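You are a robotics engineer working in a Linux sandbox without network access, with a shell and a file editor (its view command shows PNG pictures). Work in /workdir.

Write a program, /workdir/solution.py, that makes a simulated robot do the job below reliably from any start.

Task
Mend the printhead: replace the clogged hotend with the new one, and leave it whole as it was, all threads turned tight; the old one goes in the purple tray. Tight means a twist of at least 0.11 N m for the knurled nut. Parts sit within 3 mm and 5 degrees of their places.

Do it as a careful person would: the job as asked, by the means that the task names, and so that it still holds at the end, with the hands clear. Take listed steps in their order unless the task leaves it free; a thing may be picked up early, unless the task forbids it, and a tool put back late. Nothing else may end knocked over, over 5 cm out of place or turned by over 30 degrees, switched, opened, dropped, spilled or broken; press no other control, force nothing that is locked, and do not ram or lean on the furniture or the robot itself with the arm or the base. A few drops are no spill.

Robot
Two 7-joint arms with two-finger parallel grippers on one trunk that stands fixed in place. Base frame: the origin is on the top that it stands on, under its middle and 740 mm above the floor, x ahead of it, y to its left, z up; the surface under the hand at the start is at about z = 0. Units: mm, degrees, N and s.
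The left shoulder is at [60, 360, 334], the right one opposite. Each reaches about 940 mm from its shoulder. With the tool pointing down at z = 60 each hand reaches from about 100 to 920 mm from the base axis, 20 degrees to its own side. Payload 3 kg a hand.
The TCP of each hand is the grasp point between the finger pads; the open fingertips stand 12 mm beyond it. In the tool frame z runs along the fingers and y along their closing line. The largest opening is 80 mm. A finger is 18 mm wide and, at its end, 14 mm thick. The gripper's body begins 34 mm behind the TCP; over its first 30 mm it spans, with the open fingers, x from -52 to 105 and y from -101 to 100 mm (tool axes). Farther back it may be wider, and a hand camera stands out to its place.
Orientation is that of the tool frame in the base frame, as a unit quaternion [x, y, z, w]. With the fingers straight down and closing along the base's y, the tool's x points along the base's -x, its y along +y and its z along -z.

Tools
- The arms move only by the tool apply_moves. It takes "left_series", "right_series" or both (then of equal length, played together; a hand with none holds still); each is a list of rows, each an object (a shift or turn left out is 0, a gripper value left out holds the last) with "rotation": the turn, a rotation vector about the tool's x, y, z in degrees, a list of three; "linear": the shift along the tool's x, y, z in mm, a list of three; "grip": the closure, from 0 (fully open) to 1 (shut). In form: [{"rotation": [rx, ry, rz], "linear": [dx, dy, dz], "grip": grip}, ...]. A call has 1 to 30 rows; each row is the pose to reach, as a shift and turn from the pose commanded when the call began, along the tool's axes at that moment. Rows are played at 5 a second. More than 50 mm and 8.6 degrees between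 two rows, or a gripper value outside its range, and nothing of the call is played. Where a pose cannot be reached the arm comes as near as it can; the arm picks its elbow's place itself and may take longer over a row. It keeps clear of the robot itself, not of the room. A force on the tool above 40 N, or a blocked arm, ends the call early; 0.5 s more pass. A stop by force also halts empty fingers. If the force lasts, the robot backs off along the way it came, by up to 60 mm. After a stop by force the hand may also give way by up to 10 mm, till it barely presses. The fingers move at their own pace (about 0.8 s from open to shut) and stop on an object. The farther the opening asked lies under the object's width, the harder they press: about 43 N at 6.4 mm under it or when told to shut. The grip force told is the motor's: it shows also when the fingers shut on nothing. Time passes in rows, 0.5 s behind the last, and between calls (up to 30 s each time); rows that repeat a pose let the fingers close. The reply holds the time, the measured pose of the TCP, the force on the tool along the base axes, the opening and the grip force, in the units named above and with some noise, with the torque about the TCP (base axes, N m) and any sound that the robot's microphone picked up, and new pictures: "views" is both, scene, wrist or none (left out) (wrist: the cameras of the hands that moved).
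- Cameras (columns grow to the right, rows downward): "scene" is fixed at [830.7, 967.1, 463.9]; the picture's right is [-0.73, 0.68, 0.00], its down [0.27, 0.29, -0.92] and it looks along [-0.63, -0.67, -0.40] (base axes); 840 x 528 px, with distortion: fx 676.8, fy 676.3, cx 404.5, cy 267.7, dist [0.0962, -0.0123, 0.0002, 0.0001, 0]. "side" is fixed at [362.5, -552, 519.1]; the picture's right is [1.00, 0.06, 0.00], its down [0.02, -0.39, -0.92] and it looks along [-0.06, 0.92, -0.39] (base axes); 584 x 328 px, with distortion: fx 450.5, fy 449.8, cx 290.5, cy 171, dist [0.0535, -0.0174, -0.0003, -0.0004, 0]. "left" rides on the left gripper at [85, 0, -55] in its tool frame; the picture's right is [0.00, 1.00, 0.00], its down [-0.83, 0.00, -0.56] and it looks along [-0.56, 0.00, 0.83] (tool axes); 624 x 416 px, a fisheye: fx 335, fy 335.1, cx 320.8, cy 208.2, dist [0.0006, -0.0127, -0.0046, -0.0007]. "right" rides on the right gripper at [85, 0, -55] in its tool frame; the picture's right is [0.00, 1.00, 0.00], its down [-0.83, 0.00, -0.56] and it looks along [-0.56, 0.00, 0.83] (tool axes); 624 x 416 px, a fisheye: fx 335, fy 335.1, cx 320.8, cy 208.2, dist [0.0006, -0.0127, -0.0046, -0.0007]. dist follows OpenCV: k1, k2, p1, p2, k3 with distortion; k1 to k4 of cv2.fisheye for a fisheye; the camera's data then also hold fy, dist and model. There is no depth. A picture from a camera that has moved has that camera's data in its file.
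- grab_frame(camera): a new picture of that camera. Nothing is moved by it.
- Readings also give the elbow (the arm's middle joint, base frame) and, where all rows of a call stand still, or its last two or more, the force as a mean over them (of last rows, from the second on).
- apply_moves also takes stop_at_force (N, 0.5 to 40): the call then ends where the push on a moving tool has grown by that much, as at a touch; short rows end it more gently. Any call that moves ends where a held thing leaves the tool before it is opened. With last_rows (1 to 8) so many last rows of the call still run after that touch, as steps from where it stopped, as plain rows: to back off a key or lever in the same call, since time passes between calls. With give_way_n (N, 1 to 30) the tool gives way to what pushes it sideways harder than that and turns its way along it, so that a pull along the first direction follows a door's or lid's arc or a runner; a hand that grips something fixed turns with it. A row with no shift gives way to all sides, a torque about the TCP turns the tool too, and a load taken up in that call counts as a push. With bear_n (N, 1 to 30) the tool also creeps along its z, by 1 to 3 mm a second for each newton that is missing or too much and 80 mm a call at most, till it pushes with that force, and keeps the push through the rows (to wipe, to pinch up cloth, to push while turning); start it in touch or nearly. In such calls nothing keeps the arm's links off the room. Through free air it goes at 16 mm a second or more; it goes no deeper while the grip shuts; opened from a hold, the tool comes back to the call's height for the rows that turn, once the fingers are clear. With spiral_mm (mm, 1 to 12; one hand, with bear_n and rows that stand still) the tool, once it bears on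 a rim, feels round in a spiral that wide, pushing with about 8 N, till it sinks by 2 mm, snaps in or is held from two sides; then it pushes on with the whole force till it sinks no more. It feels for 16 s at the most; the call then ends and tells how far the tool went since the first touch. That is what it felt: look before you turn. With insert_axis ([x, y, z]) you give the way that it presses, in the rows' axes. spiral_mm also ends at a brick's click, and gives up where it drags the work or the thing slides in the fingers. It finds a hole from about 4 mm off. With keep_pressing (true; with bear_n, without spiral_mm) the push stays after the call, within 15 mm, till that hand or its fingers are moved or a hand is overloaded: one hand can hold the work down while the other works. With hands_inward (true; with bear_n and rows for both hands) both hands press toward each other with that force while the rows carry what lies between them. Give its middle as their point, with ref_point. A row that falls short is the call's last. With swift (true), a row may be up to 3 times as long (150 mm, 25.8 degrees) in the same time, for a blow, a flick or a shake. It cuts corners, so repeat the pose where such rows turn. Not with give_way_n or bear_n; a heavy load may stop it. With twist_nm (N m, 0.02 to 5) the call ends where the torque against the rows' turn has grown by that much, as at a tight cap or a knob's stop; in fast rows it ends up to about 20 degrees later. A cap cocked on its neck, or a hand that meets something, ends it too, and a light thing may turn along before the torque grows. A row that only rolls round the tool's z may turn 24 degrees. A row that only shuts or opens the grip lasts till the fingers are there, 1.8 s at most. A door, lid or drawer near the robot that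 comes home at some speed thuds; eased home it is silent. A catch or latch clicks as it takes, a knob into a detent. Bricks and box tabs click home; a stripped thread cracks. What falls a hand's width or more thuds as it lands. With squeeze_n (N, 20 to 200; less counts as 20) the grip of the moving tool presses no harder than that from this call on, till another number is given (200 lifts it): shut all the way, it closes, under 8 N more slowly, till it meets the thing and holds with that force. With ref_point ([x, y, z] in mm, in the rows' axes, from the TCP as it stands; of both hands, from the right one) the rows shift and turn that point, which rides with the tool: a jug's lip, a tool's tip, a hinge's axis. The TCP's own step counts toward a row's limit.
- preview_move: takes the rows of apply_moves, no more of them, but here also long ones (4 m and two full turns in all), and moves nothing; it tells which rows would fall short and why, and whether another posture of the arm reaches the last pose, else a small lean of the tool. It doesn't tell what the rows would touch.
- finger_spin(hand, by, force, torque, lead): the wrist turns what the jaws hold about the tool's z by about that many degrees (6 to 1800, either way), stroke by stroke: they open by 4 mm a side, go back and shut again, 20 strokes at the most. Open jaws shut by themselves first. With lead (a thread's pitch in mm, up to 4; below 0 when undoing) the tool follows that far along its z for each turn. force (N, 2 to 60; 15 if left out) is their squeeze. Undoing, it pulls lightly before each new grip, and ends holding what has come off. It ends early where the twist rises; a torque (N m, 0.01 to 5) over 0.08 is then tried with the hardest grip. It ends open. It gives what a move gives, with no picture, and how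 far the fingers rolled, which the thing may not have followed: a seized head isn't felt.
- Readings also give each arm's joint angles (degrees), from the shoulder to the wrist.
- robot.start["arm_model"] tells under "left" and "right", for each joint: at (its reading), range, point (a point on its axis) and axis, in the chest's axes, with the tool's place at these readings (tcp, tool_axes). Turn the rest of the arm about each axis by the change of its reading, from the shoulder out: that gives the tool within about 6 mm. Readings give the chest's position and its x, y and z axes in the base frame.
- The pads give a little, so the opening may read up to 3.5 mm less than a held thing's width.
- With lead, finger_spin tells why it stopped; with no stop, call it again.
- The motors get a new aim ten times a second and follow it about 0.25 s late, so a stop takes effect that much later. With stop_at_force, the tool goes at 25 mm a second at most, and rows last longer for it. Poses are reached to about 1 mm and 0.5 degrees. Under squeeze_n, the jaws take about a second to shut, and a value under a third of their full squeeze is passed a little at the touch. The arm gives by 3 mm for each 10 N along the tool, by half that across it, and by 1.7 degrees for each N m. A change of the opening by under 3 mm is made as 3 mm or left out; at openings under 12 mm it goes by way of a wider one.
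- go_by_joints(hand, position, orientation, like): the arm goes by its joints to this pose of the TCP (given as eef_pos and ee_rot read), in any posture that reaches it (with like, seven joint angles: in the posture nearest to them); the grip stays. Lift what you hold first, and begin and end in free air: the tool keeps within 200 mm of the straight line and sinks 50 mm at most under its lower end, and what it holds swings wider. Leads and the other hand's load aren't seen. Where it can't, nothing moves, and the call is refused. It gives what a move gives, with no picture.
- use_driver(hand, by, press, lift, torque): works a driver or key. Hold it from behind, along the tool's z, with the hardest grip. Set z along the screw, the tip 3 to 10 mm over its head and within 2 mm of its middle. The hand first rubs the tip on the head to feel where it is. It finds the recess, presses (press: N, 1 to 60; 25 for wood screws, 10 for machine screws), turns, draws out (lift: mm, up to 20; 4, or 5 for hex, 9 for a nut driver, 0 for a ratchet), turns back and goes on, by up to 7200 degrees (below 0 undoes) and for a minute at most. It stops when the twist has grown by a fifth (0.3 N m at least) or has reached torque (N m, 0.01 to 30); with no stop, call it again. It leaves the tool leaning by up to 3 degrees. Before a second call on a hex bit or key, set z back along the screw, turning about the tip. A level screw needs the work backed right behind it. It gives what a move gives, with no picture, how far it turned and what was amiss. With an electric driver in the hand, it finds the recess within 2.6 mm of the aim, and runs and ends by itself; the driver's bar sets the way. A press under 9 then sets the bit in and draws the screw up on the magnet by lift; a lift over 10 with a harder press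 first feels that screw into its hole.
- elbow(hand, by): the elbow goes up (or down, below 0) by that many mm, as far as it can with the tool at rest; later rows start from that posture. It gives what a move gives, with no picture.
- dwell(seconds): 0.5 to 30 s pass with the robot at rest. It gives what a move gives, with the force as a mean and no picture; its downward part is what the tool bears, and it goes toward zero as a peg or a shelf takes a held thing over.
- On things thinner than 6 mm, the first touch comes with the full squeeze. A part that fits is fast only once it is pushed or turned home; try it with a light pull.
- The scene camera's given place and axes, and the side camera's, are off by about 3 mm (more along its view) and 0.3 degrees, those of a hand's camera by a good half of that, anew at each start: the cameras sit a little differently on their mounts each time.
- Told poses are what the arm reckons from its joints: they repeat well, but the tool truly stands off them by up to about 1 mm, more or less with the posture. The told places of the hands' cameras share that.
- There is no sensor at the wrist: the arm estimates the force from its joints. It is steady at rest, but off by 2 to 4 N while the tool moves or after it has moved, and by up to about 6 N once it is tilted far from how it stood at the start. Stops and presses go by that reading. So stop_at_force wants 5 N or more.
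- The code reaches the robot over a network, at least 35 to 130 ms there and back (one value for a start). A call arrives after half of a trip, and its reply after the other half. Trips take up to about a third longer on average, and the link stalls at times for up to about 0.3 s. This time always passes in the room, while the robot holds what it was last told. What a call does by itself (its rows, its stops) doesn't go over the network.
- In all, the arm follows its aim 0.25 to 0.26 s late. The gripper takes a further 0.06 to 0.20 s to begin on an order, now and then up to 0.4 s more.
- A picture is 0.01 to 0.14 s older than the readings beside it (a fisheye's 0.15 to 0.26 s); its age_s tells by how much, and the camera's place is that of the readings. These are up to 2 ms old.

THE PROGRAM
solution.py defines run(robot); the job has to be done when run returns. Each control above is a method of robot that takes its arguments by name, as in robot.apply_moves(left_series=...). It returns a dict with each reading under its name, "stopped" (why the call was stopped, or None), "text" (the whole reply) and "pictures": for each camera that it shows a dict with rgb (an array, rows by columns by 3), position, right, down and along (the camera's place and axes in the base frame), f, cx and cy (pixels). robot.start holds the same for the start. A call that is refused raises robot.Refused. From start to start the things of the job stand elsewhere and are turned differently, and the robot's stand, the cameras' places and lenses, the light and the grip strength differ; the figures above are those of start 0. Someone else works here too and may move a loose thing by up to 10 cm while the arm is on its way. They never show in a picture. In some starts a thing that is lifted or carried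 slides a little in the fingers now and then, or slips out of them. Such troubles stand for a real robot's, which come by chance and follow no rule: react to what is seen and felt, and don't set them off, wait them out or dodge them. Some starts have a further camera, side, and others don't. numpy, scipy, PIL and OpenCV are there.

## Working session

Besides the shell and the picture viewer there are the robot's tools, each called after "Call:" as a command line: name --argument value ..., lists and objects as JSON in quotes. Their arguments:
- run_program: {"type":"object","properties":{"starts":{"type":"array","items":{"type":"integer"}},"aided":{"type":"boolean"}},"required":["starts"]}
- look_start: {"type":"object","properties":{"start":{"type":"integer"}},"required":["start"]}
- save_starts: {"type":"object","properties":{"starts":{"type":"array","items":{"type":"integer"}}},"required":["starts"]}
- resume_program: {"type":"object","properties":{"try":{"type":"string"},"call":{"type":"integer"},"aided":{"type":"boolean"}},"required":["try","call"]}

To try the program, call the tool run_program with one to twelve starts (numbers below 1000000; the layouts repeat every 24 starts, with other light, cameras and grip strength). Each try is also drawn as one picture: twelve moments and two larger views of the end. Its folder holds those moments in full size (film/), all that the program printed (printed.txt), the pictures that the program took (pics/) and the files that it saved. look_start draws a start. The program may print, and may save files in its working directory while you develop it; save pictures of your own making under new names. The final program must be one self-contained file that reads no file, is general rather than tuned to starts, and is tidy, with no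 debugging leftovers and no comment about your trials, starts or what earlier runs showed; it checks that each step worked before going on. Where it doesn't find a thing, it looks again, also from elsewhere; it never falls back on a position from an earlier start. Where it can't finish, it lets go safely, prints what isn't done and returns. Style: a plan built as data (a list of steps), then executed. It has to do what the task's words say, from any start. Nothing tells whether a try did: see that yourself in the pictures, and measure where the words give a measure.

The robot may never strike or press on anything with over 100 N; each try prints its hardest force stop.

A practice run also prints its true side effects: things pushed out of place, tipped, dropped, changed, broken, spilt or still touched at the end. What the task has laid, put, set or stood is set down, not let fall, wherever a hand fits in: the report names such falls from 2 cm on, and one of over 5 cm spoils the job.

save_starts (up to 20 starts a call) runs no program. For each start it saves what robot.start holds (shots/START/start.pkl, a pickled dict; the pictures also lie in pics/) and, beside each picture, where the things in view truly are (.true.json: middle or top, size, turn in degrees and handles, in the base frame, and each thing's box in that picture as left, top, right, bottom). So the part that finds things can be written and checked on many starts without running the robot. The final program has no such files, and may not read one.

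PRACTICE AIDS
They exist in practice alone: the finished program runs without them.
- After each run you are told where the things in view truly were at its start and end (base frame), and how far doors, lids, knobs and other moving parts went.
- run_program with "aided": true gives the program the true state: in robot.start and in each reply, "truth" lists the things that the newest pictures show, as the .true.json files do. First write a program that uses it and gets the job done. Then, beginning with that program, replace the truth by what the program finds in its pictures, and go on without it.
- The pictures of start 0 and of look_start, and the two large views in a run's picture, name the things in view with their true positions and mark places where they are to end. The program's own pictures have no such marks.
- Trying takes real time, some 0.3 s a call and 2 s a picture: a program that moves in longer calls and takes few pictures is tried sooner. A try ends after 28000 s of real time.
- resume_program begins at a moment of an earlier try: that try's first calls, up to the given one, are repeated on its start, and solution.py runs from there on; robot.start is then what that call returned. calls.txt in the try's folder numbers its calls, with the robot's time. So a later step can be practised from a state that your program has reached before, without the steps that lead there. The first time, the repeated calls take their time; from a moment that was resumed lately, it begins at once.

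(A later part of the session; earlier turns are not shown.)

```bash
cd /workdir; cat src/d_vision.py src/i_eyes.py
```

```text
# -------------------------------------------------------------------------------------- vision

CAMERA = pose(85, 0, -55, rz=90) @ pose(rx=-34.2)
FINGER_LINE = .69  # below this share of its height, a picture shows the hand itself

# Log red over green, log green over blue and log brightness, each less that of the wooden top:
# the usual value and its spread.
COLOURS = {
    'wood': ((0, -.01, -.1), (.045, .08, .5)),
    'pale': ((-.12, -.18, -.1), (.05, .06, .5)),
    'steel': ((-.15, -.29, -.5), (.06, .08, .45)),
    'dark': ((-.18, -.32, -1.2), (.07, .09, .45)),
    'black': ((-.14, -.28, -1.85), (.09, .12, .55)),
    'green': ((-.26, -.14, -.85), (.08, .1, .5)),
    'brass': ((.09, .6, -.5), (.1, .22, .65)),
    'blue': ((-.57, -.87, -.6), (.17, .22, .6)),
    'orange': ((.5, .5, -.5), (.16, .24, .6)),
    'red': ((.76, -.05, -.75), (.2, .17, .6)),
    'purple': ((.28, -1.1, -.6), (.19, .3, .6)),
}


def gripper(opening):
    """Fingers and palm in the tool frame."""
    solids = [box(None, 24, -103, 103, -100, -33)]
    for side in (-1, 1):
        for half_x, inner, outer, back, front in ((11, 1.5, 17, -9, 14), (13, 2, 32, -40, -8)):
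            solids.append(box(None, half_x, *sorted(side * (opening / 2 + np.array([inner, outer]))), back, front))
    return Shape(solids)


class View:
    """One picture of a hand camera, with the pose of the tool that took it."""

    def __init__(self, picture, tcp, opening, mount):
        self.picture, self.mount = picture, mount
        self.tool = pose(*tcp)
        self.tool[:3, :3] = np.array([picture['right'], picture['down'], picture['along']]).T @ CAMERA[:3, :3].T
        self.image = cv2.GaussianBlur(picture['rgb'].astype(np.float32), (0, 0), .6)
        self.blinds = [(gripper(opening), self.tool)]
        self.clear = np.ones(self.image.shape[:2], np.float32)
        self.clear[int(FINGER_LINE * len(self.clear)):] = 0
        logs = np.log(cv2.GaussianBlur(self.image, (0, 0), .8) + 8)
        self.tones = np.dstack([logs[..., 0] - logs[..., 1], logs[..., 1] - logs[..., 2], logs.mean(2)])
        some = self.tones[::3, ::3].reshape(-1, 3)
        wood = some[((some > (.07, .2, 4.5)) & (some < (.27, .46, 6))).all(1)]
        self.tones -= np.median(wood, axis=0) if len(wood) > .02 * len(some) else (.15, .32, 4.9)

    @property
    def eye(self):
        return (self.tool @ self.mount)[:3, 3]

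    def project(self, points, correction=np.eye(4)):
        local = carry(inv(self.tool @ self.mount @ correction), points)
        radius = np.hypot(local[..., 0], local[..., 1]) + 1e-9
        angle = np.minimum(np.arctan2(radius, local[..., 2]), 1.3)
        bent = angle * np.polyval([*self.picture['dist'][::-1], 1], angle * angle) / radius
        p = self.picture
        return local[..., :2] * bent[..., None] * [p['f'], p['fy']] + [p['cx'], p['cy']]

    def shows(self, points):
        pixels = self.project(points)
        seen = ((pixels > 5) & (pixels < np.array(self.image.shape[1::-1]) - 6)).all(-1)
        for shape, place in self.blinds:
            seen &= ~shape.hides(carry(inv(place), points), carry(inv(place), self.eye))
        return seen

    def silhouette(self, solids):
        mask = np.zeros(self.image.shape[:2], np.uint8)
        for solid in solids:
            heights = np.linspace(solid.bottom, solid.top, 6)
            outline = carry(solid.frame, [(*point, z) for point in solid.rim[::4] for z in heights])
            outline = outline[carry(inv(self.tool @ self.mount), outline)[:, 2] > 30]
            if len(outline):
                cv2.fillConvexPoly(mask, cv2.convexHull(self.project(outline).astype(np.int32)), 1)
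        return mask

    def without(self, solids, colours=None):
        """The same view, with nothing to see where these solids show; with `colours`, only where they show in those."""
        view, hidden = copy.copy(self), np.zeros(self.clear.shape, bool)
        for solid in sorted(solids, key=lambda solid: carry(solid.frame, solid.top * UP)[2]):
            if solid.colour or not colours:
                hidden[self.silhouette([solid]) > 0] = not colours or solid.colour in colours
        view.clear = self.clear * ~hidden
        return view

    def likeness(self, colour):
        usual, spread = np.array(COLOURS[colour], np.float32)
        return np.exp(-.35 * (((self.tones - usual) / spread) ** 2).sum(2))

    def spread_out(self, image, grid):
        """The image's values where a grid of points shows in it, and how well each point is seen."""
        columns, rows = np.moveaxis(self.project(grid).astype(np.float32), -1, 0)
        values, seen = (cv2.remap(layer, columns, rows, cv2.INTER_LINEAR) for layer in (image, self.clear))
        rays = self.eye - grid
        return values, seen * np.maximum(rays[..., 2], 0) ** 2 / dot(rays, rays) ** 2

    def contrast(self, pixels, normals, offsets):
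        """How fast the colour changes along each normal, at offsets half a pixel apart."""
        steps = np.r_[offsets[0] - .5, offsets, offsets[-1] + .5]
        profile = 0
        for aside in (-.7, 0, .7):
            at = (pixels + aside * normals[:, ::-1] * [1, -1])[:, None] + steps[:, None] * normals[:, None]
            at = at.astype(np.float32)
            profile = profile + cv2.remap(self.image, at[..., 0], at[..., 1], cv2.INTER_CUBIC) / 3
        return norm(profile[:, 2:] - profile[:, :-2], axis=2)


def sight(view, shape, place, free):
    """Where the shape's edges should show, their normals, and how they move with each unknown."""
    edges = shape.edges(carry(inv(place), view.eye))
    edges = edges[view.shows(carry(place, edges[:, :3]))]
    points = carry(place, edges[:, :3])
    pixels = view.project(points)
    normals = unit(view.project(carry(place, edges[:, :3] + .2 * edges[:, 3:])) - pixels)[:, ::-1] * [1, -1]
    slopes = []
    for k in free:
        nudge = pose(*np.eye(6)[k % 6] * .01)
        moved = view.project(carry(place @ nudge, edges[:, :3])) if k < 6 else view.project(points, nudge)
        slopes.append(dot(moved - pixels, normals) / .01)
    return pixels, normals, np.array(slopes).T


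def snap(views, shape, guess, spans):
    """The pose within `spans` of the guess at which most edges meet a contrast, and its score."""
    free = np.flatnonzero(spans)
    total, count, trials = 0, 0, None
    for view in views:
        pixels, normals, slopes = sight(view, shape, guess, free)
        if len(pixels) < 10:
            continue
        if trials is None:
            travel = np.percentile(np.abs(slopes), 80, axis=0) * np.array(spans)[free]
            trials = np.array(list(itertools.product(*(
                np.linspace(-span, span, 2 * int(np.clip(far / 1.3, 1, 11)) + 1)
                for span, far in zip(np.array(spans)[free], travel)))), np.float32)
        reach = int(np.abs(slopes).max(0) @ np.array(spans)[free]) + 6
        contrast = np.sqrt(view.contrast(pixels, normals, np.arange(-reach, reach + .1, .5)))
        ridge = ndimage.gaussian_filter1d(contrast, 1) - ndimage.gaussian_filter1d(contrast, 7)
        index = np.rint(2 * (trials @ slopes.T.astype(np.float32) + reach)).astype(int)
        total = total + np.minimum(ridge, 1.5)[np.arange(len(pixels)), index].sum(1)
        count += len(pixels)
    if not count:
        return guess, 0.
    step = np.zeros(6)
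    step[free] = trials[total.argmax()]
    return guess @ pose(*step), total.max() / count


def fit(views, shape, guess, slack):
    """Lay the shape's edges on those in the pictures; returns the pose and the share that agrees.

    `slack` is how far each of the pose's six numbers may be off the guess; with six more numbers,
    the camera's place on its mount is found as well.
    """
    slack = np.array(slack, float)
    free = np.flatnonzero(slack)
    place, moved, share = guess, np.zeros(len(free)), 0.
    for reach in (3.5, 2.5, 2, 1.5, 1.5):
        offsets = np.arange(-reach - .5, reach + .6, .5)
        slopes, misses, strengths = [], [], []
        for view in views:
            pixels, normals, slope = sight(view, shape, place, free)
            if len(pixels) < 10:
                continue
            contrast = view.contrast(pixels, normals, offsets)
            before, middle, after = contrast[:, :-2], contrast[:, 1:-1], contrast[:, 2:]
            peaks = (middle >= before) * (middle > after) * middle
            best = np.arange(len(pixels)), (peaks * np.exp(-.8 * (offsets[1:-1] / reach) ** 2)).argmax(1)
            bend = np.minimum((before - 2 * middle + after)[best], -1e-6)
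            slopes.append(slope)
            misses.append(offsets[1:-1][best[1]] + np.clip(.25 * (before - after)[best] / bend, -.25, .25))
            strengths.append(np.clip((peaks[best] - 3) / 10, 0, 1))
        if not slopes:
            return guess, 0.
        slope, miss, strength = np.vstack(slopes), np.hstack(misses), np.hstack(strengths)
        change, prior = np.zeros(len(free)), slack[free] ** -2
        for _ in range(8):
            weight = 4 * strength / (1 + (4 * (miss - slope @ change) / reach) ** 2) ** 2
            change = np.linalg.solve(np.diag(prior) + slope.T @ (slope * weight[:, None]),
                                     slope.T @ (weight * miss) - prior * moved)
        moved += change
        step = np.zeros(12)
        step[free] = change
        place = place @ pose(*step[:6])
        for view in views:
            view.mount = view.mount @ pose(*step[6:])
        share = ((np.abs(miss - slope @ change) < .7) & (strength > .15)).mean()
    return place, share


def ground(low, high, step, z=0.):
    """A level grid of points."""
    x, y = np.meshgrid(np.arange(low[0], high[0], step), np.arange(low[1], high[1], step), indexing='ij')
    return np.dstack([x, y, np.full(x.shape, z)])


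def colour_marks(shape, on_table):
    """Points on top of a shape, and on the table round it, grouped by their colour and height."""
    corners = np.vstack([carry(s.frame, np.c_[s.rim, np.full(len(s.rim), z)])
                         for s in shape.solids for z in (s.bottom, s.top)])
    low, high = corners.min(0), corners.max(0)
    step = np.sqrt(np.prod((high - low)[:2])) / 9
    points = ground(low + step / 2, high, step).reshape(-1, 3)
    owners = [None] * len(points)
    for solid in shape.solids:
        middle = carry(solid.frame, [0, 0, (solid.top + solid.bottom) / 2])
        top = middle[2] + (solid.top - solid.bottom) / 2 * abs(solid.frame[2, 2])
        for k in np.flatnonzero(solid.distance(points + middle * UP) < 0):
            if solid.colour and (owners[k] is None or top >= owners[k][1] - .5):
                owners[k] = solid.colour, round(top)
    marks = {owner: points[[o == owner for o in owners], :2] for owner in set(owners) if owner}
    if on_table:
        outward = np.clip(1.4 * circle(np.arange(0, 360, 15)), -1, 1)
        marks['wood', 4] = (low + high)[:2] / 2 + outward * ((high - low)[:2] / 2 + 9)
    return marks


def colour_scores(views, side, middle, span, step, floor=0.):
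    """How well a thing's colours show round a point: the places, the headings, and a score for each pair."""
    low, high = middle[:2] - span, middle[:2] + span
    marks = colour_marks(side.shape, floor == 0)
    rim = int(max(norm(points, axis=1).max() for points in marks.values()) / step) + 2
    maps = {}
    for colour in {colour for colour, _ in marks}:
        layers = [view.likeness(colour) for view in views]
        for height in (height for other, height in marks if other == colour):
            grid = ground(low - rim * step, high + rim * step, step, floor + height)
            values, weights = np.array([v.spread_out(layer, grid) for v, layer in zip(views, layers)]).swapaxes(0, 1)
            maps[colour, height] = ((values * weights).sum(0) / (weights.sum(0) + 1e-9)).astype(np.float32)
    rows, columns = grid.shape[0] - 2 * rim, grid.shape[1] - 2 * rim
    yaws, scores = np.arange(0, max(side.period, 1), 10), []
    for yaw in yaws:
        logs = []
        for key, points in marks.items():
            cells = rim + np.rint(points @ pose(rz=yaw)[:2, :2].T / step).astype(int)
            logs.append(np.log(sum(maps[key][i:i + rows, j:j + columns] for i, j in cells) / len(cells) + .03))
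        scores.append(np.exp(np.average(logs, axis=0, weights=[len(points) ** .5 for points in marks.values()])))
    return grid[rim:-rim, rim:-rim], yaws, np.array(scores)


def search(views, side, middle, span, step, floor=0.):
    """The likeliest places of a thing at the height `floor`, by its colours: (score, pose), best first."""
    places, yaws, scores = colour_scores(views, side, middle, span, step, floor)
    scores, turns, found = scores.max(0), scores.argmax(0), []
    for _ in range(3):
        best = np.unravel_index(scores.argmax(), scores.shape)
        found.append((scores[best], pose(*places[best][:2], floor, rz=yaws[turns[best]])))
        scores[norm(places - places[best], axis=2) < 40] = 0
    return found


# ------------------------------------------------------------------------------ finding things

RECOGNISED = .36  # the least agreement between a shape's edges and a picture
COLOURED, PLAIN = .33, .45  # the least agreement with a thing's colours, and one that leaves little doubt


class Eyes:
    """Keeps what is known about the things' places in line with the pictures."""

    def __init__(self, things):
        self.things, self.head, self.tray = list(things.values()), things['carriage'], things['tray']
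        self.table, self.false_leads = 0., []

    def whole(self, thing):
        """A thing's shape, with all that sits on it."""
        shape = thing.shape
        for part in self.things:
            if part.holder is thing:
                shape = shape.joined(part.shape.placed(part.offset))
        return shape

    def match(self, view, thing, guess, spans, slack, shape=None):
        """Lay a thing on a picture, within `spans` of a guess: (how well it agrees, its pose)."""
        hand = view.blinds
        view.blinds = hand + [(other.shape, other.place) for other in self.things
                              if other not in (thing, thing.holder) and not other.lost
                              and not (shape and other.holder is thing) and norm((other.place - guess)[:2, 3]) < 200]
        turnable = np.array([1, 1, 1, 1, 1, thing.period > 0])
        place, score = snap([view], shape or thing.shape, guess, turnable * spans)
        place, share = fit([view], shape or thing.shape, place, turnable * slack)
        view.blinds = hand
        return min(score, share), place

    def on_head(self, point):
        return self.head.distance(point * [1, 1, 0] + 6 * UP) < 0

    def floor(self, thing):
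        """The height at which a thing lies flat where it is."""
        in_tray = thing.seat is not None and self.tray.distance(thing.place[:3, 3] * [1, 1, 0] + 14 * UP) < -7
        return self.table + TRAY_FLOOR * in_tray

    def other_solids(self, thing):
        return [solid.placed(other.place) for other in self.things if other is not thing and not other.lost
                for solid in other.shape.solids]

    def without_lookalikes(self, views, thing):
        """The views, less what the other things show of this one's colours."""
        colours = {solid.colour for solid in thing.shape.solids} - {None}
        return [view.without(self.other_solids(thing), colours) for view in views]

    def landings(self, views, thing, middle, span, step):
        """Where a fallen thing may lie, as (score, pose): between the other things, in the tray or on the head."""
        def checked(score, place, side):
            showing = [view for view in views if view.shows(place[None, :3, 3]).all()]
            if showing and score > .8 * COLOURED:
                thing.lay(side)
                view = min(showing, key=lambda view: norm(view.eye - place[:3, 3]))
                quality = self.match(view, thing, place, (4, 4, 0, 0, 0, 6), (2, 2, 2, 0, 0, 2))[0]
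                score += max(quality - RECOGNISED, 0)
            return score, place

        between = [view.without(self.other_solids(thing) + stand().solids) for view in views]
        found = [(*lead, side) for side in thing.sides for lead in search(between, side, middle, span, step)]
        upon = self.without_lookalikes(views, thing)
        for bed, floors in ((self.tray, [TRAY_FLOOR]), (self.head, range(13, int(thing.seat[2, 3]) + 35, 11))):
            if bed.distance(middle) < span:
                found += [(score, place, side) for side in thing.sides for floor in floors
                          for score, place in search(upon, side, bed.place[:3, 3], 105, step, floor)
                          if bed.distance(place[:3, 3] * [1, 1, 0] + 6 * UP) < 0]
        if self.on_head(middle):
            found.append((PLAIN, level(self.head.place, 0) @ thing.seat, thing.upright))
        found = [checked(*lead) for lead in found]
        thing.lay(thing.upright)
        return found

    def sightings(self, views, thing, middle, span, least=COLOURED):
        """Places within `span` of a point where a thing's colours show, the likeliest first."""
        def misses(place):
            return sum(lead is thing and norm((there - place)[:2, 3]) < 20 for lead, there in self.false_leads)

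        def rank(lead):
            return .3 * misses(lead[1]) + thing.fallen * min(norm(lead[1][:2, 3] - middle[:2]), 250) / 1000 - lead[0]

        step = np.clip(max(thing.radius / 12, span / 200), 2, 6)
        if thing.lost and thing.fallen:
            found = self.landings(views, thing, middle, span, step)
        else:
            taken = [other for other in self.things if other is not thing and not (other.holder or other.lost)]
            found = [(score, place) for score, place
                     in search(views, thing.side._replace(shape=self.whole(thing)), middle, span, step)
                     if all(other.distance(place[:3, 3] + 5 * UP) > 3 for other in taken)]
        return [raised(place, self.table) for score, place in sorted(found, key=rank)
                if score >= least and misses(place) < 2]

    def spot(self, views, thing, middle, span, least=COLOURED):
        """Find a thing roughly, from afar; tells whether it was seen."""
        places = self.sightings(views, thing, middle, span, least)
        if places:
            thing.suppose(places[0])
        return bool(places)

    def miss(self, thing, words):
        """Give up the place where a thing was thought to be; returns the trouble to raise."""
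        self.false_leads.append((thing, thing.place))
        thing.lose()
        return Trouble(words)

    def guesses(self, view, thing, middle, floor):
        """For each heading at which a thing's colours show well near a point, its likeliest pose."""
        side = thing.side._replace(shape=self.whole(thing))
        places, yaws, scores = colour_scores([view], side, middle, 24, 2, floor - self.table)
        return [pose(*places.reshape(-1, 3)[layer.argmax(), :2], floor, rz=yaw)
                for yaw, layer in zip(yaws, scores) if layer.max() > max(.6 * scores.max(), .6 * COLOURED)]

    def locate(self, view, thing, doubt):
        """Find a thing exactly, on the table right below; `doubt` is how far the camera may be off in height.

        Returns the pose at which it appears, which is above or under the table by the camera's error.
        """
        def best(guesses):
            trials = [self.match(view, thing, raised(guess, z), (5, 5, 0, 0, 0, 8), (2, 2, doubt, 0, 0, 2), shape)
                      for guess in guesses for z in ((0, -3, 3, -6, 6) if doubt > 1 else (0,))]
            return max([(quality, place), *trials], key=lambda pair: pair[0])

        shape, floor = self.whole(thing), self.floor(thing)
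        known = level(thing.place, floor)
        quality, place = 0, known
        quality, place = best([known])
        if quality < .7:
            turns = (0, 90) if thing.period == 180 else (0,)
            sighted = self.sightings([view], thing, known[:3, 3], 150)
            quality, place = best(there @ pose(rz=turn) for there in sighted for turn in turns)
            if sighted and (quality < .5 or norm(motion(known, place)) > 8):
                quality, place = best(self.guesses(view, thing, sighted[0][:3, 3], floor))
        if quality < .5:
            quality, place = best(pose(*8 * way) @ known for way in circle(np.arange(0, 360, 60)))
        if quality < .7:
            quality, place = best([level(place, floor)])
        if quality < RECOGNISED:
            raise self.miss(thing, f'the {thing.name} is not where it was')
        along = (view.tool @ view.mount)[:3, 2]
        thing.put(pose(*place[:3, 3] + (floor - place[2, 3]) / along[2] * along, rz=thing.heading(place)))
        return place

    def identify(self, view, thing, doubt):
        """See on which side a fallen thing lies; tells whether it lies flat, or else in its seat on the head."""
        def best(side, guesses):
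            thing.lay(side)
            trials = [self.match(view, thing, guess, (6, 6, 0, 0, 0, 6), (2, 2, doubt, 0, 0, 2)) for guess in guesses]
            return *max(trials, key=lambda trial: trial[0]), side

        lead, floor, found = thing.place, self.floor(thing), []
        if self.on_head(lead[:3, 3]):
            thing.lay(thing.upright)
            in_view = view.shows(carry(self.head.place @ thing.seat, [thing.height * UP])).all()
            return in_view and self.follow_part(view, thing, 1.3 * RECOGNISED)
        for side in thing.sides:
            thing.lay(side)
            found.append(best(side, [level(lead, floor), *self.guesses(view, thing, lead[:3, 3], floor)]))
        upright = best(thing.upright, [level(place, floor) for _, place, _ in found])
        quality, place, side = max(found + [upright],
                                   key=lambda trial: trial[0] * (1.2 if trial[2] is thing.upright else 1))
        thing.lay(side)
        if quality > 1.2 * RECOGNISED:
            thing.put(pose(*place[:2, 3], floor, rz=thing.heading(place)))
        return quality > 1.2 * RECOGNISED

    def estimate(self, views, thing):
        """Find a fallen thing that is propped up on something, by its colours as seen from several sides."""
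        views = self.without_lookalikes(views, thing)
        trials = [(*search(views, side, thing.place[:3, 3], 36, 2, floor)[0], side)
                  for side in thing.sides for floor in range(1, int(thing.seat[2, 3]) + 40, 4)]
        score, place, side = max(trials, key=lambda trial: trial[0])
        if score < PLAIN:
            raise self.miss(thing, f'the {thing.name} is not where it seemed to be')
        thing.lay(side)
        thing.suppose(raised(place, self.table))

    def follow_head(self, view):
        """Take note of the small shifts that the head makes when it is worked on."""
        before = self.head.place
        quality, place = self.match(view, self.head, before, (3, 3, 0, 0, 0, 2), (1.5, 1.5, 0, 0, 0, 1.5))
        if quality > 1.4 * RECOGNISED:
            self.head.put(place)
        else:
            self.locate(view, self.head, 0)
        if np.abs(motion(before, self.head.place)).max() > 8:
            raise Trouble('the head has moved')

    def follow_load(self, view, thing):
        """Measure how a thing sits in the fingers; tells whether it sits well enough to go on the head."""
        hotend, held, close = 'hotend' in thing.name, thing.place, (1, 3, 3, 0, 0, 0)
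        if thing.period:
            near = self.match(view, thing, held, close, (.5, 2, 2, 2, 0, 1))
            trials = [near, self.match(view, thing, held, (1, 8, 8, 16, 0, 0), (.5, 2, 2, 3, 0, 1))]
            trials += [self.match(view, thing, held @ rolled(roll), close, (1, 2, 2, 2, 3, 1))
                       for roll in (-9, 9) if hotend]
            quality, place = max(trials, key=lambda trial: trial[0] + .15 * (trial is near))
        else:
            quality, place = self.match(view, thing, held, (0, 6, 0, 0, 0, 0), (.5, 1, .2, 0, 0, 0))
        if quality < .8 * RECOGNISED:
            thing.fallen = True
            return False
        shift = motion(held, place)
        if hotend and abs(shift[2]) < 2 and norm(shift[3:5]) < 3:
            place = self.match(view, thing, held @ pose(*shift[:2]), (0, 3, 0, 0, 0, 0), (.5, 2, 0, 0, 0, 1))[1]
        thing.put(place, thing.holder)
        x, _, z = thing.offset[:3, 3]
        upright = thing.offset[2, 2] < -np.cos(np.radians(3))
        return upright and abs(z - thing.grip_height) < 4 and (thing.period > 0 or abs(x) < 1.8)

    def follow_part(self, view, thing, least=RECOGNISED):
        """Measure how a part sits on the head; tells whether it was seen there."""
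        if 'hotend' in thing.name:
            spans, slack = (1.5, 4, 6, 0, 0, 0), (1, 2, 1.5, 2, 0, 2)
        else:
            spans, slack = (0, 0, 8, 0, 0, 0), np.array([.5, .5, 2, 1, 1, .5]) * [1, 1, 1, *[thing.period > 0] * 3]
        quality, place = self.match(view, thing, self.head.place @ raised(thing.seat, 3), spans, slack)
        if quality > least:
            thing.put(place, self.head)
        return quality > least

    def calibrate(self, arm, views, places):
        """From views of the head at several rolls, and where each put it: the camera's place, and the head's."""
        known = np.vstack([np.c_[np.eye(3), -(view.tool @ view.mount)[:3, :3]] / .3 for view in views])
        seen = np.hstack([place[:3, 3] for place in places]) / .3
        prior = np.diag([0, 0, 1 / .7, 1 / 2, 1 / 2, 1 / 3.5])
        head, shift = np.linalg.lstsq(np.r_[known, prior], np.r_[seen, np.zeros(6)], rcond=None)[0].reshape(2, 3)
        for view in views:
            view.mount = view.mount @ pose(*shift)
        slack = 2, 2, .6, 0, 0, 2, 1.5, 1.5, 2, .2, .2, .2
        place, share = fit(views, self.whole(self.head), pose(*head, rz=yaw_of(places[0])), slack)
        if share < 1.4 * RECOGNISED:
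            raise Trouble('the views of the head do not agree')
        self.head.put(place)
        arm.mount, arm.doubt, self.table = views[0].mount, .5, place[2, 3]
```

```bash
cd /workdir; cat src/j_job.py
```

```text
# ------------------------------------------------------------------------------------- the job

# A way to take a thing: the tool's pose on it, after the thing has been turned by `skew` about its z.
Hold = namedtuple('Hold', 'cost arm grasp skew width')

# Bearing, distance and pitch of the views that cover the table.
SURVEY = {'left': ((45, 470, 35), (0, 560, 25), (-50, 450, 40)),
          'right': ((25, 520, 25), (-15, 620, 25), (-55, 450, 40))}
AHEAD = np.array([400., 0., 0.])  # the middle of what the hands can reach
PALM_ON_STUD = 71  # a TCP height on the head that the palm lets it reach everywhere
NUDGES = ((0, 0), (0, 0), (0, 1.2), (0, -1.2), (1, 0), (-1, 0), (0, 2.4), (0, -2.4))  # for a part that does not go down
LEANS = (0, -10, 10, -20, 20, -35, 35, 50)
RELAY = 3.5  # what it costs to set a thing down on the way and take it anew
SLIDE = 8  # what it costs to slide the head there and back


def opening_for(thing, hold):
    return min(hold.width + 14 + abs(hold.skew) * (thing.period > 0 and abs(hold.skew) < 90) / 2, 80)


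class Mover:
    """Takes the hands to the things, and the things to their places on the table."""

    def __init__(self, robot):
        self.robot, self.things = robot, make_things()
        self.head, self.tray = self.things['carriage'], self.things['tray']
        self.arms = [Arm(robot, 'left'), Arm(robot, 'right')]
        self.planner, self.eyes = Planner(list(self.things.values()), self.arms), Eyes(self.things)
        self.shifts, self.attempt = itertools.cycle((0, 20, -12)), 0

    def travel(self, arm, goal):
        """Take an arm to a posture; the other one makes room first."""
        for other in self.arms:
            if other is not arm and goal is not arm.rest and np.abs(other.joints - other.rest).max() > 40:
                self.travel(other, other.rest)
        arm.rise()
        arm.refused.clear()
        for _ in range(4):
            way = self.planner.route(arm, goal)
            if way is None:
                break
            if all(arm.swing(joints) for joints in way):
                return
            if np.abs(arm.joints - goal).max() < 20:
                break
        arm.awkward.append(goal)
        raise Trouble(f'the {arm.hand} arm finds no way')

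    def touched(self, thing, tool):
        """What the hand may come close to when it takes or leaves a thing at this pose."""
        return [thing] + [other for other in (self.head, self.tray)
                          if other.distance(tool[:3, 3] * [1, 1, 0] + 14 * UP) < -7]

    def reach(self, arm, thing, tool, opening=None):
        touching = self.touched(thing, tool)
        opening = opening or (arm.opening if arm.load else thing.width) + 12
        return self.planner.reach(arm, tool, opening, touching, OVER_STUDS if self.head in touching else 70)

    def approach(self, arm, thing, tool, opening=None):
        """Bring a hand over the pose at which it is to take or leave a thing."""
        if arm.load:
            arm.rise()
        above = raised(tool, arm.aim[2, 3] - tool[2, 3])
        reach = self.reach(arm, thing, tool, opening)
        if reach.joints is None:
            raise Trouble(f'the {arm.hand} hand does not get at the {thing.name}')
        if np.abs(motion(arm.aim, above)).max() > 12 or np.abs(arm.joints - reach.joints).max() > 45:
            self.travel(arm, reach.joints)
        way = line(arm.aim, tool, 40)
        if arm.reachable(way) < len(way):
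            arm.awkward.append(reach.joints)
            self.planner.blocked.append(tool)
            raise Trouble(f'the {arm.hand} hand does not get down to the {thing.name}')

    def survey(self):
        """Pictures of the whole table from high up, each time from somewhat other places."""
        shift, views = next(self.shifts), []
        for arm in self.arms:
            for bearing, distance, pitch in SURVEY[arm.hand]:
                self.travel(arm, outlook(arm.hand, bearing + shift, distance, 430, pitch))
                views.append(arm.look())
        return views

    def views_of(self, point):
        """Pictures of a point's surroundings, from up to three sides."""
        views = []
        options = [(cost + arm.doubt, arm, joints) for arm in self.arms if not arm.load
                   for cost, joints in self.planner.viewpoints(arm, point)]
        for _, arm, joints in sorted(options, key=lambda option: option[0])[:3]:
            self.travel(arm, joints)
            views.append(arm.look(80))
        return views

    def find(self, thing):
        """Look for a thing round the place where it was, and then ever farther afield."""
        middle = thing.place[:3, 3]
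        views = self.views_of(middle)
        if self.attempt > 3 or not (views and self.eyes.spot(views, thing, middle, 260, PLAIN)):
            views += self.survey()
            region = (AHEAD, 800) if thing.origin is None else (middle, 350 + 60 * self.attempt)
            if not self.eyes.spot(views, thing, *region):
                self.eyes.false_leads.clear()
                raise Trouble(f'the {thing.name} is nowhere to be seen')
        if norm(thing.place[:2, 3] - middle[:2]) > 120:
            views += self.views_of(thing.place[:3, 3])
        self.planner.room.learn(views, self.things.values())

    def holds(self, thing, leans=LEANS, tilts=(0, -14, 14)):
        """The ways in which a thing may be taken from the table; long things turn into line between the fingers."""
        holds = []
        for number, (turn, y, width) in enumerate(thing.grips):
            turns, skews = (0, 180), (0, -20, 20, -40, 40) if width <= 30 else (0,)
            if not thing.period:
                turns, skews = (0,), range(0, 360, 30)
            for about, lean, tilt in itertools.product(turns, leans, tilts if width <= thing.height else (0,)):
                grasp = thing.grasp(turn + about, y, width, lean, tilt)
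                cost = number / 2 + about / 200 + (abs(lean) + abs(tilt)) / 10
                holds += [Hold(cost + abs(skew) * (thing.period > 0) / 10, arm, grasp, skew, width)
                          for arm in self.arms for skew in skews]
        return holds

    def square_holds(self, thing, arms):
        """The ways in which these arms may hold a thing for the work on the head."""
        turns, skews = ((0, 180), (0,)) if thing.period else ((0,), range(0, 360, 30))
        return [Hold(turn / 200, arm, thing.square_grasp(turn), skew, thing.width)
                for arm, turn, skew in itertools.product(arms, turns, skews)]

    def hold_cost(self, thing, place, hold):
        tool, opening = place @ pose(rz=hold.skew) @ hold.grasp, opening_for(thing, hold)
        cost, hand = self.reach(hold.arm, thing, tool, opening).cost, hand_balls(opening)
        for bed in self.touched(thing, tool)[1:]:
            if bed not in (thing, thing.holder):
                gaps = bed.shape.distance(carry(inv(bed.place) @ tool, hand[:, :3])) - hand[:, 3]
                cost += np.maximum(2 - gaps, 0).sum() / 3
        return cost

    def best_hold(self, thing, place, holds):
        return cheapest(holds, lambda *way: self.hold_cost(thing, place, Hold(0, *way)))

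    def hover(self, thing, hold):
        """Bring the open hand close over a thing, and take a picture."""
        tool = thing.place @ pose(rz=hold.skew) @ hold.grasp
        self.approach(hold.arm, thing, tool, opening_for(thing, hold))
        lowest = OVER_STUDS if self.head in self.touched(thing, tool) else 52
        hold.arm.move(raised(tool, max(lowest - tool[2, 3], 38)), opening=opening_for(thing, hold))
        return hold.arm.look()

    def visit(self, thing, holds, limit=np.inf):
        """See exactly where a thing lies, from a hand that can take it; returns the hold, if any is in reach."""
        for _ in range(4):
            expected = thing.place
            cost, hold = self.best_hold(thing, expected, holds)
            if cost >= limit:
                return None
            self.eyes.locate(self.hover(thing, hold), thing, hold.arm.doubt)
            shift = np.abs(motion(expected, thing.place)).max()
            if shift < 4 or shift < 12 and self.hold_cost(thing, thing.place, hold) < cost + 1:
                return hold
        raise Trouble(f'the {thing.name} does not keep still')

    def straddle(self, arm, thing, tool, lowest=0.):
        """Go down with the open fingers on both sides of a thing, at least to `lowest` if not to the pose."""
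        arm.move(raised(tool, arm.aim[2, 3] - tool[2, 3]))
        if not arm.descend(tool, 9, max(tool[2, 3] + 3, lowest)):
            self.planner.blocked.append(tool)
            raise Trouble(f'the fingers do not get round the {thing.name}')

    def close_on(self, arm, thing, place, width):
        """Grip a thing, which thereby comes to lie at `place`."""
        arm.grip(width - (4 if thing.period else 3))
        if arm.squeeze < 6 or not -4 < arm.opening - width < 3.5:
            arm.grip(min(max(arm.opening, width) + 10, 80))
            self.planner.blocked.append(arm.aim)
            raise self.eyes.miss(thing, f'the fingers have not got the {thing.name}')
        thing.put(place, arm)
        arm.load = thing

    def let_go(self, thing, holder=None):
        arm, thing.holder.load = thing.holder, None
        thing.put(thing.place if holder else level(thing.place, self.eyes.floor(thing)), holder)
        arm.grip(arm.opening + 10)

    def pick(self, thing, holds, limit=np.inf):
        """Take a thing from the table with one of these holds; returns it, if any was in reach."""
        hold = self.visit(thing, holds, limit)
        if hold:
            place = thing.place @ pose(rz=hold.skew)
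            self.straddle(hold.arm, thing, place @ hold.grasp)
            self.close_on(hold.arm, thing, place, hold.width)
        return hold

    def hemmed_in(self, thing):
        """For a thing that no hand gets at: move a part that lies next to it away; returns the trouble to raise."""
        loose = [(other.distance(thing.place[:3, 3] + 5 * UP), other) for other in self.things.values()
                 if other.seat is not None and other is not thing and not (other.holder or other.lost)]
        for distance, other in sorted(loose, key=lambda pair: pair[0]):
            if distance < thing.radius + 35 and self.pick(other, self.holds(other)):
                self.set_down(other)
                return Trouble(f'the {other.name} was in the way')
        return self.eyes.miss(thing, f'no hand gets at the {thing.name}')

    def take(self, thing, holds):
        """Get a thing into a hand with one of these holds, moving it to a better place first if that pays."""
        if thing.holder not in self.arms:
            others = self.holds(thing)
            relayed = RELAY + min(hold.cost for hold in holds) + self.best_hold(thing, thing.place, others)[0]
            hold = self.pick(thing, holds, relayed)
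            if hold:
                return hold
            if not self.pick(thing, others):
                raise self.hemmed_in(thing)
        self.set_down(thing, holds)
        hold = self.pick(thing, holds)
        if not hold:
            raise Trouble(f'no hand can take the {thing.name} the right way')
        return hold

    def lower(self, thing, place):
        """Lower the held thing until it rests at a place."""
        arm, tool = thing.holder, place @ inv(thing.offset)
        arm.move(raised(tool, arm.aim[2, 3] - tool[2, 3]))
        arm.move(raised(tool, min(32, arm.aim[2, 3] - tool[2, 3])))
        if not arm.descend(raised(tool, -.5), 8, tool[2, 3] + 12):
            raise Trouble(f'something is under the {thing.name}')

    def set_down(self, thing, holds=()):
        """Put the held thing on a bare spot of the table, where one of these `holds` can take it again."""
        arm, grasp = thing.holder, inv(thing.offset)

        def price(place):
            cost = self.reach(arm, thing, place @ grasp).cost
            return cost + self.best_hold(thing, place, holds)[0] - least if holds and cost < np.inf else cost

        least = min([hold.cost for hold in holds], default=0)
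        takers = [hold.arm for hold in holds if hold.cost == least][:1]
        options = [(cost + abs(wrap(turn)) / 300, level(spot @ pose(rz=yaw_of(thing.place) + turn), self.eyes.table))
                   for cost, spot in self.planner.spots(thing, self.head.place[:3, 3], {arm, *takers})
                   for turn in range(0, 360, 45)]
        option = cheapest(options, price)[1]
        if option is None:
            raise Trouble(f'there is no room for the {thing.name} on the table')
        self.approach(arm, thing, option[1] @ grasp)
        self.lower(thing, option[1])
        self.let_go(thing)
        arm.move(raised(arm.aim, 38))
        if not thing.fallen:
            self.eyes.locate(arm.look(), thing, arm.doubt)

    def bring(self, thing, places, holds):
        """Carry a thing over one of these places, setting it down on the way if its hold has to change."""
        def best_place(arm, grasp):
            return cheapest([(0, place) for place in places], lambda place: self.reach(arm, thing, place @ grasp).cost)

        grasps = {(hold.arm, hold.grasp.tobytes()): hold.grasp for hold in holds}
        costs = {key: best_place(key[0], grasp)[0] for key, grasp in grasps.items()}
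        holds = [hold._replace(cost=hold.cost + costs[hold.arm, hold.grasp.tobytes()]) for hold in holds]
        relayed = RELAY + min(hold.cost for hold in holds)
        if thing.holder not in self.arms or best_place(thing.holder, inv(thing.offset))[0] >= relayed:
            self.take(thing, holds)
        option = best_place(thing.holder, inv(thing.offset))[1]
        if option is None:
            self.set_down(thing)
            raise Trouble(f'the {thing.name} cannot be brought to its place')
        self.approach(thing.holder, thing, option[1] @ inv(thing.offset))
        return option[1]

    # ---- things that have fallen

    def inspect(self, thing):
        """Look closely at a fallen thing, from up to three sides; tells whether it lies flat or in its seat."""
        views, turns = [], []
        for _ in range(3):
            seen = {turn: sum(max(100 - abs(wrap(turn - other)), 0) for other in turns) for turn in range(0, 360, 30)}
            holds = [Hold((abs(lean) + seen[turn]) / 10 + arm.doubt, arm, raised(thing.grasp(0, 0, 0, lean), 20),
                          turn, 50) for arm in self.arms for turn in seen for lean in LEANS]
            hold = cheapest(holds, lambda arm, grasp, turn, _: self.reach(
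                arm, thing, thing.place @ pose(rz=turn) @ grasp, 80).cost)[1]
            if hold is None:
                raise self.hemmed_in(thing)
            views.append(self.hover(thing, hold))
            turns.append(hold.skew)
            if self.eyes.identify(views[-1], thing, hold.arm.doubt):
                return True
        self.eyes.estimate(views, thing)
        return False

    def rescue(self, thing):
        """Lift a thing off whatever it is propped up on."""
        hold = self.best_hold(thing, thing.place, [hold for hold in self.holds(thing) if not hold.skew])[1]
        if hold is None:
            raise self.hemmed_in(thing)
        arm, tool, opening = hold.arm, thing.place @ hold.grasp, min(hold.width + 20, 80)
        self.approach(arm, thing, tool, opening)
        arm.grip(opening)
        self.straddle(arm, thing, tool, tool[2, 3] + 14)
        self.close_on(arm, thing, thing.place, hold.width)
        if arm.feel(raised(arm.aim, 30), 16, 0):
            self.let_go(thing)
            raise self.eyes.miss(thing, f'the {thing.name} is caught')

    def feel_block(self, hotend):
        """Tell by the width of its heater block whether a hotend lies upright, which hardly shows in a picture."""
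        arm = self.take(hotend, [hold for hold in self.holds(hotend) if hold.width == BLOCK_GRIP[2]]).arm
        hotend.lay(hotend.sides[int(arm.opening > BLOCK_GRIP[2] + .7)])
        self.let_go(hotend)
        arm.rise()

    def examine(self, thing):
        """Find a thing that is lost; if it may have fallen, get it to lie flat, and see on which side."""
        for _ in range(4):
            if thing.lost:
                self.find(thing)
            if thing.holder is self.head or not thing.fallen:
                return
            if thing.holder:
                self.set_down(thing)
            if not self.inspect(thing):
                self.rescue(thing)
            elif not thing.holder:
                if thing.name == 'new hotend':
                    self.feel_block(thing)
                thing.fallen = False
        raise Trouble(f'the {thing.name} does not lie flat')

    def tip_back(self, thing):
        """Give a thing a quarter turn: take it with the hand leaning one way, and leave it leaning the other."""
        def grasps():
            more = 10 * (thing.height > 40)
            return [[thing.grasp(turn + about, y, width, lean) for lean in (55 + more, -25 - more)[::way]]
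                    for about, way in ((0, 1), (180, -1))]

        turn, y, width = thing.grips[-1]
        hold = self.take(thing, [Hold(0, arm, grasp, skew, width) for grasp, _ in grasps()
                                 for arm in self.arms for skew in range(0, 360, thing.period or 30)])
        way = [np.allclose(grasp, hold.grasp) for grasp, _ in grasps()].index(True)
        thing.lay(thing.sides[thing.sides.index(thing.side) - 1])
        thing.offset, thing.fallen = inv(grasps()[way][1]), True
        self.set_down(thing)

    def stand_up(self, thing):
        """See to it that a thing is in a hand or on the table, the right way up."""
        for _ in range(4):
            self.examine(thing)
            if thing.holder is self.head:
                raise Trouble(f'the {thing.name} has fallen onto the head')
            if thing.side is thing.upright:
                return
            self.tip_back(thing)
        raise Trouble(f'the {thing.name} does not stand up')
```

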